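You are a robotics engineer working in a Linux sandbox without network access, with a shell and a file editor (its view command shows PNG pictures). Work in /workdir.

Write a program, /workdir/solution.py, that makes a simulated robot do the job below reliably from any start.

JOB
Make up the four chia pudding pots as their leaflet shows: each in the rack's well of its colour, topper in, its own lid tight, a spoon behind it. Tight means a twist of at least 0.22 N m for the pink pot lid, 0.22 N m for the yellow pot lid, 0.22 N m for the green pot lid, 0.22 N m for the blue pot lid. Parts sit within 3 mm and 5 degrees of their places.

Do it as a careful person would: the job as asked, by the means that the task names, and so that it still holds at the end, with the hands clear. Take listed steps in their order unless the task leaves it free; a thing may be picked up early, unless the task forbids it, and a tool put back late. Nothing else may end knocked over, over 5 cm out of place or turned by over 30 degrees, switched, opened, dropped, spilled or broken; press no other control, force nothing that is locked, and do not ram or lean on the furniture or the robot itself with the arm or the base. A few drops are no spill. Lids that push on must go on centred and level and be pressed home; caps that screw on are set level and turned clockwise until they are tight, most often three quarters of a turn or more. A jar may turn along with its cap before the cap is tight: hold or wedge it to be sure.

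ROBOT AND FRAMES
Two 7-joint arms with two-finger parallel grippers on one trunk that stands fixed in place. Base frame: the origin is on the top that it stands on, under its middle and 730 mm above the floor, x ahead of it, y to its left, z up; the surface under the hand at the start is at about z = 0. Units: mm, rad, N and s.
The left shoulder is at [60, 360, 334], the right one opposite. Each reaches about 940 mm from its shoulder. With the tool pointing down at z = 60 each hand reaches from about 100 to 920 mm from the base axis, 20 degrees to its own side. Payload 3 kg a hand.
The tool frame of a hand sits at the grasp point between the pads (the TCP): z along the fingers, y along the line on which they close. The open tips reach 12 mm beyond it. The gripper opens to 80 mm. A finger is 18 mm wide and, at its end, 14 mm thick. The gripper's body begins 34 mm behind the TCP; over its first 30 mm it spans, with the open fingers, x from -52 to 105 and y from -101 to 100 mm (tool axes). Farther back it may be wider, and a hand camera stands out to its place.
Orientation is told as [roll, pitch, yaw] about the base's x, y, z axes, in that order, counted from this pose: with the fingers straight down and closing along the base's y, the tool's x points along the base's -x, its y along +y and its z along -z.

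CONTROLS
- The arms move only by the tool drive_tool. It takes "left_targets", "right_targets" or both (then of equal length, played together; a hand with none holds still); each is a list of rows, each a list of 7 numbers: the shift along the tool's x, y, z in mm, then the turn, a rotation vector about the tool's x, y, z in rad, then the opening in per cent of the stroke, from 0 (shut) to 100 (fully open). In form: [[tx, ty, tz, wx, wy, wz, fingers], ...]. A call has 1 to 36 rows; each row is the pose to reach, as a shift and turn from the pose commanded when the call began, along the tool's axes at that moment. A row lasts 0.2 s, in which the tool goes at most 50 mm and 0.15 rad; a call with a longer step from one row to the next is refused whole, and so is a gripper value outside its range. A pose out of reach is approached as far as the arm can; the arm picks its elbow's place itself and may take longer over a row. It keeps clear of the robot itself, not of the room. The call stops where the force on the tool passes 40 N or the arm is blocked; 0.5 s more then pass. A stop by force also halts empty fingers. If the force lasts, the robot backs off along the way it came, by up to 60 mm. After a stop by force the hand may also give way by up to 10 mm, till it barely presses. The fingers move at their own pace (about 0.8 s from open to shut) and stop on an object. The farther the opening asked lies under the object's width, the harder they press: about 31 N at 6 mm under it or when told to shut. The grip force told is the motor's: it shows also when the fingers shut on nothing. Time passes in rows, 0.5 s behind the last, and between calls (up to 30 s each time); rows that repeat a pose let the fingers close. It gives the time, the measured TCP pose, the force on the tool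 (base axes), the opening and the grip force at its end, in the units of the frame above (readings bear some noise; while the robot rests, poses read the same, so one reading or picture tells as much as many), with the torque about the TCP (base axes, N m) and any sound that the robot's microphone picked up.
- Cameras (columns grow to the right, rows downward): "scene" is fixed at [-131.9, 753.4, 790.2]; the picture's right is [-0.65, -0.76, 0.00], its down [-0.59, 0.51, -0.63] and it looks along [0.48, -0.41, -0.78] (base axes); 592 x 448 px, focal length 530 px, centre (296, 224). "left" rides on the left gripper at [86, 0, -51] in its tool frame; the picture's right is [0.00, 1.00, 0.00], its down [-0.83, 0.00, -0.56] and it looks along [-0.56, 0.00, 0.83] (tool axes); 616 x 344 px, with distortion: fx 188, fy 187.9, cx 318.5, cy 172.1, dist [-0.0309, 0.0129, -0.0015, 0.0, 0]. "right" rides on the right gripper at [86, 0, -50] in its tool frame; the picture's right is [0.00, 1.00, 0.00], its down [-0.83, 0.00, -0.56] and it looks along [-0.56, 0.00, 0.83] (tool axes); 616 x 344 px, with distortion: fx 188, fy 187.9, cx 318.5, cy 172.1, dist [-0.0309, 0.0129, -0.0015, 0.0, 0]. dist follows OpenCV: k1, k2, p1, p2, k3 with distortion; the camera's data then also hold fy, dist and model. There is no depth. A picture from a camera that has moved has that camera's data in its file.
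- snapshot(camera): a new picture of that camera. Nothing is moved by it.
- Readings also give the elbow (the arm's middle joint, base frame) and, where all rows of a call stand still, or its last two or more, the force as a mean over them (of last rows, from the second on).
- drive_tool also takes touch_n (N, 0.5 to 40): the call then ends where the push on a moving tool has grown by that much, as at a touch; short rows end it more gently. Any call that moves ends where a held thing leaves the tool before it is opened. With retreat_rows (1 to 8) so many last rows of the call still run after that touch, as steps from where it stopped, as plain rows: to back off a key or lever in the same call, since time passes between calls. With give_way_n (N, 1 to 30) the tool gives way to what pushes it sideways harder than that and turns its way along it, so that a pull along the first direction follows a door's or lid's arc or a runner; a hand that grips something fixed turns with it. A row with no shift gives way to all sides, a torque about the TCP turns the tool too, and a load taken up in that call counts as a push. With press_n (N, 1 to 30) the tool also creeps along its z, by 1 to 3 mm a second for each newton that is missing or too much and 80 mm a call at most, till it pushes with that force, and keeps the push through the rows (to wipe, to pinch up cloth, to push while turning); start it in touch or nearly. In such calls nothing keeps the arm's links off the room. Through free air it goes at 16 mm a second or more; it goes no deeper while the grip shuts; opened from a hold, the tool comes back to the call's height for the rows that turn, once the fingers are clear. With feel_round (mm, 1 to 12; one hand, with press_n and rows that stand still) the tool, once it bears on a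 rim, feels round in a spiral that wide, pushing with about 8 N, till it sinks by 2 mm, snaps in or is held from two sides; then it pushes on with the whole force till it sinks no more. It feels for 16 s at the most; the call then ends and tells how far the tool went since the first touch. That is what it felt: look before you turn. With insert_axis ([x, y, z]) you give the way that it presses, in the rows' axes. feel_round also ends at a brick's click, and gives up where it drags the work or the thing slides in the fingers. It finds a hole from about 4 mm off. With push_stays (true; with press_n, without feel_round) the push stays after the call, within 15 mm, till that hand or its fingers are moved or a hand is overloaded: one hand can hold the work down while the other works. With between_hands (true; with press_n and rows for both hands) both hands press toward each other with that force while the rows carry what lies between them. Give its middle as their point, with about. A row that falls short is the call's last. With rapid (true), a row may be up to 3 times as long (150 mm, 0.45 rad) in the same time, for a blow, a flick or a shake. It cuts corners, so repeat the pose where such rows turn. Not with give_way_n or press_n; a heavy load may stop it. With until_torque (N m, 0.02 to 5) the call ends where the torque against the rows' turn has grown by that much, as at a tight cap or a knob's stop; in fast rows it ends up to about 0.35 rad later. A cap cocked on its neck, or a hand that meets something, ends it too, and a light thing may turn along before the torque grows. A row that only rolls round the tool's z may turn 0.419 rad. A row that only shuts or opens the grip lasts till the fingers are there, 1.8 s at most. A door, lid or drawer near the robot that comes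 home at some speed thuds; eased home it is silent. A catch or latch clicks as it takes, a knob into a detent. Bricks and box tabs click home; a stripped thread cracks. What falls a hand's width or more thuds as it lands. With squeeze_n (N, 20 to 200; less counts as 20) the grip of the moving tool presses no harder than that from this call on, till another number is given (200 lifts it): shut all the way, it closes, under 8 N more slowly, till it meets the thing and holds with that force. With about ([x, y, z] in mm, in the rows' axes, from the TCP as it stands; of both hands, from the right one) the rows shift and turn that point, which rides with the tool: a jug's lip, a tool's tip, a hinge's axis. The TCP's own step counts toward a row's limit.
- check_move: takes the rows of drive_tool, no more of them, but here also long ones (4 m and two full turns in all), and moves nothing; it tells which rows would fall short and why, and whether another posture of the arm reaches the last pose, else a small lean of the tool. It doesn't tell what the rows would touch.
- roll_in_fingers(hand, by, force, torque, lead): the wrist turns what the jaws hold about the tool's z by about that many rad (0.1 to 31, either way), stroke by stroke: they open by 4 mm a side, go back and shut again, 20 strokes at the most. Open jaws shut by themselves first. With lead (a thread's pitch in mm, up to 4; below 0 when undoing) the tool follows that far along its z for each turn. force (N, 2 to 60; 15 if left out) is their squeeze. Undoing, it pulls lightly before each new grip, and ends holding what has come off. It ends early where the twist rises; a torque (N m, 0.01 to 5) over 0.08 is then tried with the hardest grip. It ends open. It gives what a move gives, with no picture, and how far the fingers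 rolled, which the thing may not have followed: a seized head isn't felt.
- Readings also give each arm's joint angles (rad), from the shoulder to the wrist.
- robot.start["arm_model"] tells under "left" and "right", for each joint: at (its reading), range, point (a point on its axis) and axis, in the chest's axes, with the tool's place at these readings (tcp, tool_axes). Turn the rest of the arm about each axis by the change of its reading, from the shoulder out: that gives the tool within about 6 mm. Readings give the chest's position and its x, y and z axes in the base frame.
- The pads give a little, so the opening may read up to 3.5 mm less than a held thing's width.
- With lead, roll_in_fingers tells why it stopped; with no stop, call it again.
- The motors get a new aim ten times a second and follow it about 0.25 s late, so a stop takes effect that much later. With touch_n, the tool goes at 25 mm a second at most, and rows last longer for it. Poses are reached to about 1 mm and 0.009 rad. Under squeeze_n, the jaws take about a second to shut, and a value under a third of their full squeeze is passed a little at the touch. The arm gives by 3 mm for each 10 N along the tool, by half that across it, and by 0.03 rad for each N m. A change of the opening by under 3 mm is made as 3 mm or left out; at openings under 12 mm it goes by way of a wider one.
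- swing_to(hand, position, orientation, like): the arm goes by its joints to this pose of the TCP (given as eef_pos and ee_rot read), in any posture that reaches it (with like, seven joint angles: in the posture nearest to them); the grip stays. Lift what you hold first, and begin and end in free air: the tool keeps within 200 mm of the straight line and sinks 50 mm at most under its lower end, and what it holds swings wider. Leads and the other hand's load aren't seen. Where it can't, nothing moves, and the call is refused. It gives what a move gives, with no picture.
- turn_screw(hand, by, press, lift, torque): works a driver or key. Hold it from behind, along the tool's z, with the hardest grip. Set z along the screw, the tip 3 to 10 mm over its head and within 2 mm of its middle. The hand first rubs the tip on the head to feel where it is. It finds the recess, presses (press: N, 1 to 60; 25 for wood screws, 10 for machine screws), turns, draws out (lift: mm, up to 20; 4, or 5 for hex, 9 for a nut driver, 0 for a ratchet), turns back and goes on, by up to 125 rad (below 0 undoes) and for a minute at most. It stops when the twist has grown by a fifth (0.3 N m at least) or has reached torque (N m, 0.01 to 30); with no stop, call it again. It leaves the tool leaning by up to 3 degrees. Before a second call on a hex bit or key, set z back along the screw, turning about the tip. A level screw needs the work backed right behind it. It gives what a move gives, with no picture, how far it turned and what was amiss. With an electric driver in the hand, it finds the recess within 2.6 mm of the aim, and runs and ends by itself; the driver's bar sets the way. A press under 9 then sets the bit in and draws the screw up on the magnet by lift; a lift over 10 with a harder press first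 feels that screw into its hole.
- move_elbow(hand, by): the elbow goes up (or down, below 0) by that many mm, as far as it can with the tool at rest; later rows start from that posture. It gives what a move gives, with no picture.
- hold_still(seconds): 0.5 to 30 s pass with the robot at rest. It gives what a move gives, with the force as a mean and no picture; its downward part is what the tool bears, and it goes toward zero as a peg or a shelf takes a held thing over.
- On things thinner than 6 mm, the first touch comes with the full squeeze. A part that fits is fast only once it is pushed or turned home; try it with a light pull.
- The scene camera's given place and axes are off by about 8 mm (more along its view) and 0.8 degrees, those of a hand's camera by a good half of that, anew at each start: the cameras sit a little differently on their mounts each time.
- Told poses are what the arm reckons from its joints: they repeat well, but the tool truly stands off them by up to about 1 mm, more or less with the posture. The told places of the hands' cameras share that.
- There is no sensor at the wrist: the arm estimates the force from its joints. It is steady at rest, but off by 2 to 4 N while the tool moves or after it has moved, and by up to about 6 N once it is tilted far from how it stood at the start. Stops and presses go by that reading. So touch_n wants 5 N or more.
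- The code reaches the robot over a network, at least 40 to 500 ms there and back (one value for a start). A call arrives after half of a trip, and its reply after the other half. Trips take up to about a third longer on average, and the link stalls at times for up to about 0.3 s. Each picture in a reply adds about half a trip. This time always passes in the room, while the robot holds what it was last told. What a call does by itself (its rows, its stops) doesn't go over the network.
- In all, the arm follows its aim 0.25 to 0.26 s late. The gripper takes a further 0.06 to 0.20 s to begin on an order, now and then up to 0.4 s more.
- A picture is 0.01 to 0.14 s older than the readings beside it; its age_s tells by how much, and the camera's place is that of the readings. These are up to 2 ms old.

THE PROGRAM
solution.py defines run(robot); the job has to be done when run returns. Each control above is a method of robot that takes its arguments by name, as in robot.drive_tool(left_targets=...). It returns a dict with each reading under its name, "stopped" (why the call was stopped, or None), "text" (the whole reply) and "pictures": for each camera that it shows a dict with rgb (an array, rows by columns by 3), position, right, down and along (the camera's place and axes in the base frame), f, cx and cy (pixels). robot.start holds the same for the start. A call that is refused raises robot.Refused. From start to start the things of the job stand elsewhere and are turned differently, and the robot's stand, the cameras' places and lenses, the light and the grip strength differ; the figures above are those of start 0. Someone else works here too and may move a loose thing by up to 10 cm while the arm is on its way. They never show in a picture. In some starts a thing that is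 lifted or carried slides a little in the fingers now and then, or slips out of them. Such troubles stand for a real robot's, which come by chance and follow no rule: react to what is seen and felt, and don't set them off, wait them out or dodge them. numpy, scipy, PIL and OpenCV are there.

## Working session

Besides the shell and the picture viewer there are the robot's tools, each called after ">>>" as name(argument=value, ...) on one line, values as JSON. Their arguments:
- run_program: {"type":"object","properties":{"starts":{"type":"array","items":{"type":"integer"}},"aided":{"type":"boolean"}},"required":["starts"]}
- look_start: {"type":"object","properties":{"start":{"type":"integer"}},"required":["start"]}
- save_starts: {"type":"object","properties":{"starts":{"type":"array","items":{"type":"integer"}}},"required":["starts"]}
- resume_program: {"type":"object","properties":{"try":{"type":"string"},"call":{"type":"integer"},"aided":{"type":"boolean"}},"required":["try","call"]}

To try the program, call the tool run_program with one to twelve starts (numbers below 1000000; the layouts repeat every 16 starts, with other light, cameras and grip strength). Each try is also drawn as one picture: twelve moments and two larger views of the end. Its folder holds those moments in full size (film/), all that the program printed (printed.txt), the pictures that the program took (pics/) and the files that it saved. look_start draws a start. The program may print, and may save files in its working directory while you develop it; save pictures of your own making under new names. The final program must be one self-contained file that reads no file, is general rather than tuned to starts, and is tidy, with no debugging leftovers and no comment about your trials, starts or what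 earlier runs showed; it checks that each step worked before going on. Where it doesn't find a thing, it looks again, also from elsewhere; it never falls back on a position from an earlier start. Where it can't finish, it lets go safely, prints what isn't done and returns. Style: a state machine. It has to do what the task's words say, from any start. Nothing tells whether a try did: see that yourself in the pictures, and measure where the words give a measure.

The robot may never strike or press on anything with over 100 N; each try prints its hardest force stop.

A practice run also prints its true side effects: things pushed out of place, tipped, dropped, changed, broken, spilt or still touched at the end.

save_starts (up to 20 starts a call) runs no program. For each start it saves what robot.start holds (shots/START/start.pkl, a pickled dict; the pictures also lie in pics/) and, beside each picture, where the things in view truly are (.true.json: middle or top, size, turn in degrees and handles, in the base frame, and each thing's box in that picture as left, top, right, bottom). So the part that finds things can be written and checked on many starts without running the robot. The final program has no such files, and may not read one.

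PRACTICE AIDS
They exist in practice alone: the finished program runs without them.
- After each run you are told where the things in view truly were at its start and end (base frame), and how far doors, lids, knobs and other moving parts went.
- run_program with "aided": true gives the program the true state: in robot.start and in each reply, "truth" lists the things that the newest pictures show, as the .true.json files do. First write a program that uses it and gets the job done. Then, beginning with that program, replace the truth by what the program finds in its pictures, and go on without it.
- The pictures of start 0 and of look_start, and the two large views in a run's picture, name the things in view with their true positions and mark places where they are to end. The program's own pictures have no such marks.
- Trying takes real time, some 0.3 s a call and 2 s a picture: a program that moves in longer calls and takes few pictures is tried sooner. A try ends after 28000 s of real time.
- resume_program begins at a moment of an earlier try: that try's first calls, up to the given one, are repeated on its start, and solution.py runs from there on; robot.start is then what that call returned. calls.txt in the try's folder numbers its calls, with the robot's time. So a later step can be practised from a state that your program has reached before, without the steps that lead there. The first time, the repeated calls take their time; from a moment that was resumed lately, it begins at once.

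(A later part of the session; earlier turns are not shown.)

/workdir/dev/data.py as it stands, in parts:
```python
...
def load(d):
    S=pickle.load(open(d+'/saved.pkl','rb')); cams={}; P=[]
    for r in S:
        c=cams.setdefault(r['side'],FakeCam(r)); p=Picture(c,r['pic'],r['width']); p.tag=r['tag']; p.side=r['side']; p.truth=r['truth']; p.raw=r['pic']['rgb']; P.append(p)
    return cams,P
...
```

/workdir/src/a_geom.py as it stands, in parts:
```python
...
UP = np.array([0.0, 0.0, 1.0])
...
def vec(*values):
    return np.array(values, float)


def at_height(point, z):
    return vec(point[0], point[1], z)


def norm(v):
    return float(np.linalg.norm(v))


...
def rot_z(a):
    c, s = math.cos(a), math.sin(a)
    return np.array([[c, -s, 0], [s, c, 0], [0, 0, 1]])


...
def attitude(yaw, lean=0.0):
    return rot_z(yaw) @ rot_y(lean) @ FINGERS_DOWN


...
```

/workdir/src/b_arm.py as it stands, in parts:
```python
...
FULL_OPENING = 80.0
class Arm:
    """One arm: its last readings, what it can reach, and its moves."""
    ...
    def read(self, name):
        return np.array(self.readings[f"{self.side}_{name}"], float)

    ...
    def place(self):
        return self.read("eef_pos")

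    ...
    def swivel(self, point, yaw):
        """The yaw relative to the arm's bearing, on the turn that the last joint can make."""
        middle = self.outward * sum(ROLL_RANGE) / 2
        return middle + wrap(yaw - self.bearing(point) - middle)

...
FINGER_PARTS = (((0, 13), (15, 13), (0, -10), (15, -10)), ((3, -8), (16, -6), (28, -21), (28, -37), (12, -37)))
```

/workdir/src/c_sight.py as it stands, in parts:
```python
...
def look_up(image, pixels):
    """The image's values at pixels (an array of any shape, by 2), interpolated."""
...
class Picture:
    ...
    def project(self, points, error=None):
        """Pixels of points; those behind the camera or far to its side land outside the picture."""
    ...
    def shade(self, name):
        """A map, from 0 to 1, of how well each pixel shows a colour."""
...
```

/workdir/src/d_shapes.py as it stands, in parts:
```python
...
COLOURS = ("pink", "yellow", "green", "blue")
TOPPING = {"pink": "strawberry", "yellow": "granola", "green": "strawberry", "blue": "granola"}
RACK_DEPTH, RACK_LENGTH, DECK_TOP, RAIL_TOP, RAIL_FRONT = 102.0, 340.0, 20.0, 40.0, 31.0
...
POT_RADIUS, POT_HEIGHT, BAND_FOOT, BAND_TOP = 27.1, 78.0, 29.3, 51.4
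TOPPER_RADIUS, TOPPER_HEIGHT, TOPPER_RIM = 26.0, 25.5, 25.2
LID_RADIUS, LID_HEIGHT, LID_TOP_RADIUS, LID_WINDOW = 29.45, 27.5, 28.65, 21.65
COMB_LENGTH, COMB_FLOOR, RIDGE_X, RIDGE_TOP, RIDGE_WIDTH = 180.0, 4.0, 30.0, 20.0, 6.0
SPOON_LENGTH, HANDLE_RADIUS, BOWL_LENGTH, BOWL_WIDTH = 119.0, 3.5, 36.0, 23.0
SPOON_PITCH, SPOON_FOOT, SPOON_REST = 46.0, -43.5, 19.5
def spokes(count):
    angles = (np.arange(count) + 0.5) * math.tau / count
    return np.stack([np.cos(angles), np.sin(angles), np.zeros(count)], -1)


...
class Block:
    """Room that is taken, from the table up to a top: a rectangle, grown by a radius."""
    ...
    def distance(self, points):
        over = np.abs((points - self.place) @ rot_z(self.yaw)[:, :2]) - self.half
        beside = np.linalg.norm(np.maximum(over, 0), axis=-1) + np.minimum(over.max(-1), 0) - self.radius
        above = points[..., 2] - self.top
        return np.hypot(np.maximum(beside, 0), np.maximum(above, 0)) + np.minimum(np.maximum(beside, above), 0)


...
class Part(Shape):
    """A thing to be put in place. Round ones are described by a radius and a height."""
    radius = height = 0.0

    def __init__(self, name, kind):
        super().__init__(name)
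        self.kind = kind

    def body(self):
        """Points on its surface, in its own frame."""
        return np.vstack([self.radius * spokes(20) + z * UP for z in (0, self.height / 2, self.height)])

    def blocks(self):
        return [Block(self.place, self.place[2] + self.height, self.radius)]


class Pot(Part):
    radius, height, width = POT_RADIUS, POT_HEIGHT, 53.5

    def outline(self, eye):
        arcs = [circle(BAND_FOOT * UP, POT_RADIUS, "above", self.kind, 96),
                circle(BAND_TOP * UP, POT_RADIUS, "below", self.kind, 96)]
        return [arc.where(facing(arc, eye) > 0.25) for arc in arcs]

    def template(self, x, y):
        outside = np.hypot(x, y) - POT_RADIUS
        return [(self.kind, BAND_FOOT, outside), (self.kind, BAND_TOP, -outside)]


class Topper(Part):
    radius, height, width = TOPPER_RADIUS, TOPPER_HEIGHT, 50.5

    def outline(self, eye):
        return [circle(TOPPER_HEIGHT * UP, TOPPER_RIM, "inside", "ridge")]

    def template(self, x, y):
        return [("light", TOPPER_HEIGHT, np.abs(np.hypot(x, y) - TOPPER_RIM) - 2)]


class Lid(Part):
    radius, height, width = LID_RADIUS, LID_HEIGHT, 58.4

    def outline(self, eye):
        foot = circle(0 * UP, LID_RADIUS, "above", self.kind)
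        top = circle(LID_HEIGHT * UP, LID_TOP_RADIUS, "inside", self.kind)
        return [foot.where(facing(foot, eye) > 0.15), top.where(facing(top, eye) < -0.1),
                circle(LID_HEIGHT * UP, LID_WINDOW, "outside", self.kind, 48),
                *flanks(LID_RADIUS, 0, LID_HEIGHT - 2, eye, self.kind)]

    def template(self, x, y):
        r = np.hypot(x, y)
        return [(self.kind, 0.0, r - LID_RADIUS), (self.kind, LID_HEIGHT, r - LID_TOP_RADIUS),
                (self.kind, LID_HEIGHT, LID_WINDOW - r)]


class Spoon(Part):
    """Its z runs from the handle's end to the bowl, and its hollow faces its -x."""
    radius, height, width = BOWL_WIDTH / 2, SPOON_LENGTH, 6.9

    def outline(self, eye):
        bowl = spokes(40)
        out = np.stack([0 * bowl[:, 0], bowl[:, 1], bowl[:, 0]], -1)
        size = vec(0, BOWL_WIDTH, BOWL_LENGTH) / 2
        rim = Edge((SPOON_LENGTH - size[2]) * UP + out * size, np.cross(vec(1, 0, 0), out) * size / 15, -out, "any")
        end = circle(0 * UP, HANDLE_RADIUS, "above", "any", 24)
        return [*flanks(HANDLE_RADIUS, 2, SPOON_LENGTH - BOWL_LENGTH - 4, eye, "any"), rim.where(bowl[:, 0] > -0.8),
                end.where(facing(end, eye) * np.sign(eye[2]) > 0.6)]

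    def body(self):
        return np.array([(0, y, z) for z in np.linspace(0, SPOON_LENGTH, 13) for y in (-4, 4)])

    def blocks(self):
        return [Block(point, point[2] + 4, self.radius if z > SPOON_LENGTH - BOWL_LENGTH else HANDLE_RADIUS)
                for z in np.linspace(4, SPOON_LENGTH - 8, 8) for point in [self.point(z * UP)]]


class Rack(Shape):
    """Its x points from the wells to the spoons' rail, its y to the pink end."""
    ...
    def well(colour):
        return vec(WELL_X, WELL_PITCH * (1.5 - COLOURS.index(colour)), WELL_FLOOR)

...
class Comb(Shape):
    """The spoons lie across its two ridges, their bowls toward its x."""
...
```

```bash
cd /workdir; python3 - <<'EOF'
s=open('src/d_shapes.py').read()
s=s.replace("180.0, 4.0, 30.0, 20.0, 6.0","180.0, 3.5, 30.7, 20.0, 6.0").replace("119.0, 3.5, 36.0, 23.0","119.0, 3.5, 36.5, 24.0")
s=s.replace('''    radius, height, width = POT_RADIUS, POT_HEIGHT, 53.5
''','''    radius, height, width = POT_RADIUS, POT_HEIGHT, 53.5
    tips, entry, seat = 50.0, DECK_TOP, 6.0
''').replace('''    radius, height, width = TOPPER_RADIUS, TOPPER_HEIGHT, 50.5
''','''    radius, height, width = TOPPER_RADIUS, TOPPER_HEIGHT, 50.5
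    tips, entry, seat = 14.0, 84.0, 71.3
''').replace('''    radius, height, width = LID_RADIUS, LID_HEIGHT, 58.4
''','''    radius, height, width = LID_RADIUS, LID_HEIGHT, 58.4
    tips, entry, seat = 6.0, 97.0, 77.0
''').replace('''    """A thing to be put in place. Round ones are described by a radius and a height."""
    radius = height = 0.0
''','''    """A thing to be put in place.

    It reads a width between the pads and is held with the fingertips so far over its foot. On the
    way down its foot is guided from the height of entry on, and comes to rest at that of its seat.
    """
    radius = height = width = tips = entry = seat = 0.0
''')
s=s.replace('''    radius, height, width = BOWL_WIDTH / 2, SPOON_LENGTH, 6.9
''','''    radius, height, width = BOWL_WIDTH / 2, SPOON_LENGTH, 6.9
    entry, seat = RAIL_TOP, 29.0
''')
open('src/d_shapes.py','w').write(s)
EOF
cat > src/e_room.py <<'EOF'
# ---------------------------------------------------------------------------------------------
# The room, and poses of the hand in it
# ---------------------------------------------------------------------------------------------

VOXEL, VOXEL_ORIGIN, VOXEL_COUNTS = 10.0, vec(-100, -600, 5), (95, 150, 40)
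CLUTTER_TOP = 150.0
YAWS = np.radians(np.arange(0, 360, 10))
LEANS = np.radians([0, 8, 16, 24, 32, 40, 48])
HOVER, ABOVE = 90.0, 45.0


def box_points(*spans):
    """Points on the faces of a box, given by its spans along x, y and z."""
    ticks = [np.linspace(low, high, math.ceil((high - low) / 13) + 1) for low, high in spans]
    grid = np.stack(np.meshgrid(*ticks, indexing="ij"), -1)
    on_face = np.ones(grid.shape[:3], bool)
    on_face[1:-1, 1:-1, 1:-1] = False
    return grid[on_face]


HAND_BODY = np.vstack([box_points((-20, 20), (-101, 101), (-108, -35)), box_points((-52, -30), (-17, 17), (-82, -46)),
                       box_points((75, 113), (-15, 15), (-83, -50)), box_points((20, 75), (-12, 12), (-100, -72)),
                       *(46 * spokes(16) + z * UP for z in range(-240, -114, 25))])
FINGER = np.array([(x, y, z) for x in (-10, 0, 10) for joint in FINGER_PARTS for y, z in joint + ((22, -14),)])


def hand_points(opening):
    finger = FINGER + (0, opening / 2, 0)
    return np.vstack([HAND_BODY, finger, finger * (1, -1, 1)])


def tip_drop(lean):
    """How far the lowest corner of a fingertip lies under the TCP."""
    return 12 * math.cos(lean) + 9 * abs(math.sin(lean))


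class Room:
    """What stands on the table: the robot's own bases, the things of the job, and other clutter."""

    def __init__(self, arms):
        self.rack, self.comb, self.parts = Rack(), Comb(), []
        self.bases = [Block(np.zeros(3), 1000, 60)]
        for arm in arms:
            self.bases += [Block(at_height(arm.shoulder, 0), top, radius) for top, radius in ((100, 75), (400, 60))]
        self.clutter = np.full(VOXEL_COUNTS, 100.0)

    def blocks(self, ignore=()):
        shapes = (shape for shape in (self.rack, self.comb, *self.parts) if shape not in ignore)
        return self.bases + [block for shape in shapes for block in shape.blocks()]

    def carve(self, pictures):
        """Take as clutter all room that no picture sees through to the bare table."""
        voxels = VOXEL_ORIGIN + VOXEL * np.moveaxis(np.indices(VOXEL_COUNTS), 0, -1)
        low = voxels[:, :, :int(CLUTTER_TOP / VOXEL)]
        free = np.zeros(low.shape[:3], bool)
        for picture in pictures:
            table = cv2.erode(picture.shade("brown") * picture.clear, np.ones((2, 2)))
            free |= look_up(table, picture.project(low)) > 0.5
        taken = np.zeros(VOXEL_COUNTS, bool)
        taken[:, :, :low.shape[2]] = np.logical_and.accumulate(~free, axis=2)
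        for block in self.blocks():
            taken[block.distance(voxels[:, :, 0]) < 25] = False
        self.clutter = VOXEL * (ndimage.distance_transform_edt(~taken) - 0.5)

    def from_clutter(self, points):
        cells = np.moveaxis((points - VOXEL_ORIGIN) / VOXEL, -1, 0)
        return ndimage.map_coordinates(self.clutter, cells, order=1, mode="nearest")

    def clearance(self, points, ignore=()):
        """The least distance from some points to what is known to stand about."""
        points = points.reshape(-1, 3)
        middle = points.mean(0)
        extent = np.linalg.norm(points - middle, axis=1).max()
        near = [block for block in self.blocks(ignore) if block.distance(middle) < extent + 30]
        return min([30.0, points[:, 2].min() + 8] + [block.distance(points).min() for block in near])

    def cost(self, arm, places, axes, opening, ignore=()):
        """How awkward it is for a hand to pass through some places in one orientation."""
        margin = min(arm.margin(place, axes) for place in places)
        if margin < 2:
            return math.inf
        cloud = np.array(places)[:, None] + hand_points(opening) @ axes.T
        free = self.clearance(cloud, ignore)
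        if free < 1.5:
            return math.inf
        crowding = np.maximum(12 - self.from_clutter(cloud), 0)
        return (0.2 * max(0.0, 30 - margin) + 0.25 * max(0.0, 14 - free) ** 2
                + 0.5 * crowding.max() + 2 * math.sqrt(crowding.sum() / 12))


@dataclass
class Grip:
    """A way to take a part."""
    cost: float
    arm: Arm
    yaw: float
    lean: float


def grip_point(part, lean):
    return part.place + (part.tips + tip_drop(lean)) * UP


def open_for(part):
    return min(part.width + 18, FULL_OPENING)


def pick_yaws(room, arm, part, lean):
    """The costs of the yaws at which a round part can be taken, least first."""
    point, options = grip_point(part, lean), []
    for yaw in YAWS:
        axes = attitude(yaw, lean)
        places = [point - back * axes[:, 2] for back in (0, 25, HOVER)]
        options.append((room.cost(arm, places, axes, open_for(part), [part]) + abs(arm.swivel(point, yaw)), yaw))
    return sorted(option for option in options if option[0] < math.inf)


def place_yaws(room, arm, part, seat, lean, offset, ignore):
    """The same for setting it down on a seat; offset leads from its foot to the TCP at yaw 0."""
    options = []
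    for yaw in YAWS:
        point = seat + rot_z(yaw) @ offset
        places = [point + up * UP for up in (0, 20, part.entry - part.seat + ABOVE)]
        cost = room.cost(arm, places, attitude(yaw, lean), part.width + 12, [part, *ignore])
        options.append((cost + abs(arm.swivel(point, yaw)), yaw))
    return sorted(option for option in options if option[0] < math.inf)


def round_grips(room, arms, part, seat, ignore):
    """Grips that also let a round part be set down upright on a seat, best first."""
    grips = []
    for lean in LEANS:
        for arm in arms:
            if len(grips) > 3 and 20 * lean > sorted(grip.cost for grip in grips)[3]:
                continue
            picks = pick_yaws(room, arm, part, lean)
            offset = grip_point(part, lean) - part.place
            places = picks and place_yaws(room, arm, part, seat, lean, offset, ignore)
            if places:
                grips += [Grip(cost + places[0][0] + 20 * lean, arm, yaw, lean) for cost, yaw in picks[:12:3]]
    return sorted(grips, key=lambda grip: grip.cost)


EOF
cat > dev/t_plan.py <<'EOF'
exec(open('/workdir/dev/data.py').read())
import json,time
class Rb: pass
for s in map(int,sys.argv[1:] or range(16)):
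    rb=Rb(); rb.start=pickle.load(open(f'shots/{s}/start.pkl','rb')); arms=[Arm(rb,'left'),Arm(rb,'right')]
    T=[]
    for f in glob.glob(f'shots/{s}/pics/*.true.json'):
        d=json.load(open(f)); T+=d if isinstance(d,list) else d.get('things',d)
    T=list({(t['name'],tuple(t['centre'])):t for t in T}.values())
    room=Room(arms); rk=[t for t in T if 'rack' in t['name']][0]; room.rack.place=at_height(rk['centre'],0); room.comb.place=room.rack.place+(125,0,0)
    for t in T:
        n=t['name']; c=Pot if 'pudding' in n else Lid if 'lid' in n else Topper if 'topper' in n else None
        if c: p=c(n,n.split()[0]); p.place=at_height(t['centre'],0); room.parts.append(p)
    out=[]; t0=time.time(); inwell={c:[] for c in COLOURS}
    for cls in (Pot,Topper,Lid):
        for c in COLOURS:
            ps=[p for p in room.parts if type(p) is cls and p.kind in (c,TOPPING[c]) and p.place[2]==0]
            if not ps: out.append('-'); continue
            p=ps[0]; seat=at_height(room.rack.point(room.rack.well(c)),p.seat)
            g=round_grips(room,arms,p,seat,inwell[c])
            out.append('%s%d:%d'%(g[0].arm.side[0],round(math.degrees(g[0].lean)),g[0].cost) if g else 'NONE%s'%p.place[:2])
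            if g and g[0].cost>25: out[-1]+=str(p.place[:2])
            p.place=seat; inwell[c].append(p)
    print(s,int(rk['centre'][1]),' '.join(out),'%.0fs'%(time.time()-t0))
EOF
python3 dev/t_plan.py
```

```text
0 250 r0:3 l16:8 l8:4 l0:0 l24:9 l32:11 - l0:0 l40:15 - r0:0 l0:0 6s
1 148 r0:0 l8:2 l0:0 l0:0 r8:6 r0:6 - r0:0 l32:14 - r0:0 l0:0 7s
2 51 l16:5 r0:0 - r0:0 r0:0 r0:0 - - r0:0 l0:0 l0:0 l0:0 5s
3 150 r0:0 l8:2 l8:3 r0:0 r0:1 r0:0 - l0:0 r8:14 r0:1 r0:0 l0:0 7s
4 350 l16:5 l24:10 l24:8 r0:0 l32:11 l32:13 l24:8 r0:0 l16:6 r8:7 r0:0 - 10s
5 50 r0:1 r0:0 r0:2 l0:0 l0:4 r0:0 r0:0 r0:0 r0:0 l0:2 r0:0 - 7s
6 152 r0:0 l8:4 l0:0 r0:0 r16:6 r8:4 l16:5 r0:0 l32:12 r0:0 l0:0 - 8s
7 100 - r0:0 l16:7 r0:0 l24:10 r0:0 - r0:0 l48:18 l40:47[106.  -8.] l0:0 l0:0 9s
8 250 r0:3 l16:8 l8:4 r0:0 r0:4 r8:17 l8:5 r0:0 l40:15 r0:0 r0:0 - 10s
9 350 l16:5 l24:10 l24:8 r0:0 l24:11 l32:13 l24:9 r0:0 l16:6 r8:7 r0:0 - 11s
10 350 l16:5 l24:10 l24:8 r0:0 l16:6 l32:16 l24:8 r0:0 - r8:6 r0:0 l8:6 9s
11 50 r0:0 l0:0 r0:0 l0:0 l8:2 r0:0 r0:0 r0:0 r0:0 l0:0 r0:0 - 9s
12 51 r0:0 r0:0 r0:1 l0:0 l0:2 r0:0 r0:3 l16:6 r0:9 l0:0 r0:0 - 8s
13 347 l8:5 l16:8 l16:6 r0:0 l16:6 r8:6 l16:6 - l24:9 r8:7 r0:0 l8:3 9s
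14 350 l16:5 l24:10 l24:8 r0:0 l16:6 l32:15 l24:8 r0:0 l16:6 r8:6 r0:0 - 10s
15 50 r8:4 r0:0 r0:1 r0:0 l16:6 r0:0 r0:0 l0:0 r0:0 l0:0 r0:0 - 6s
```

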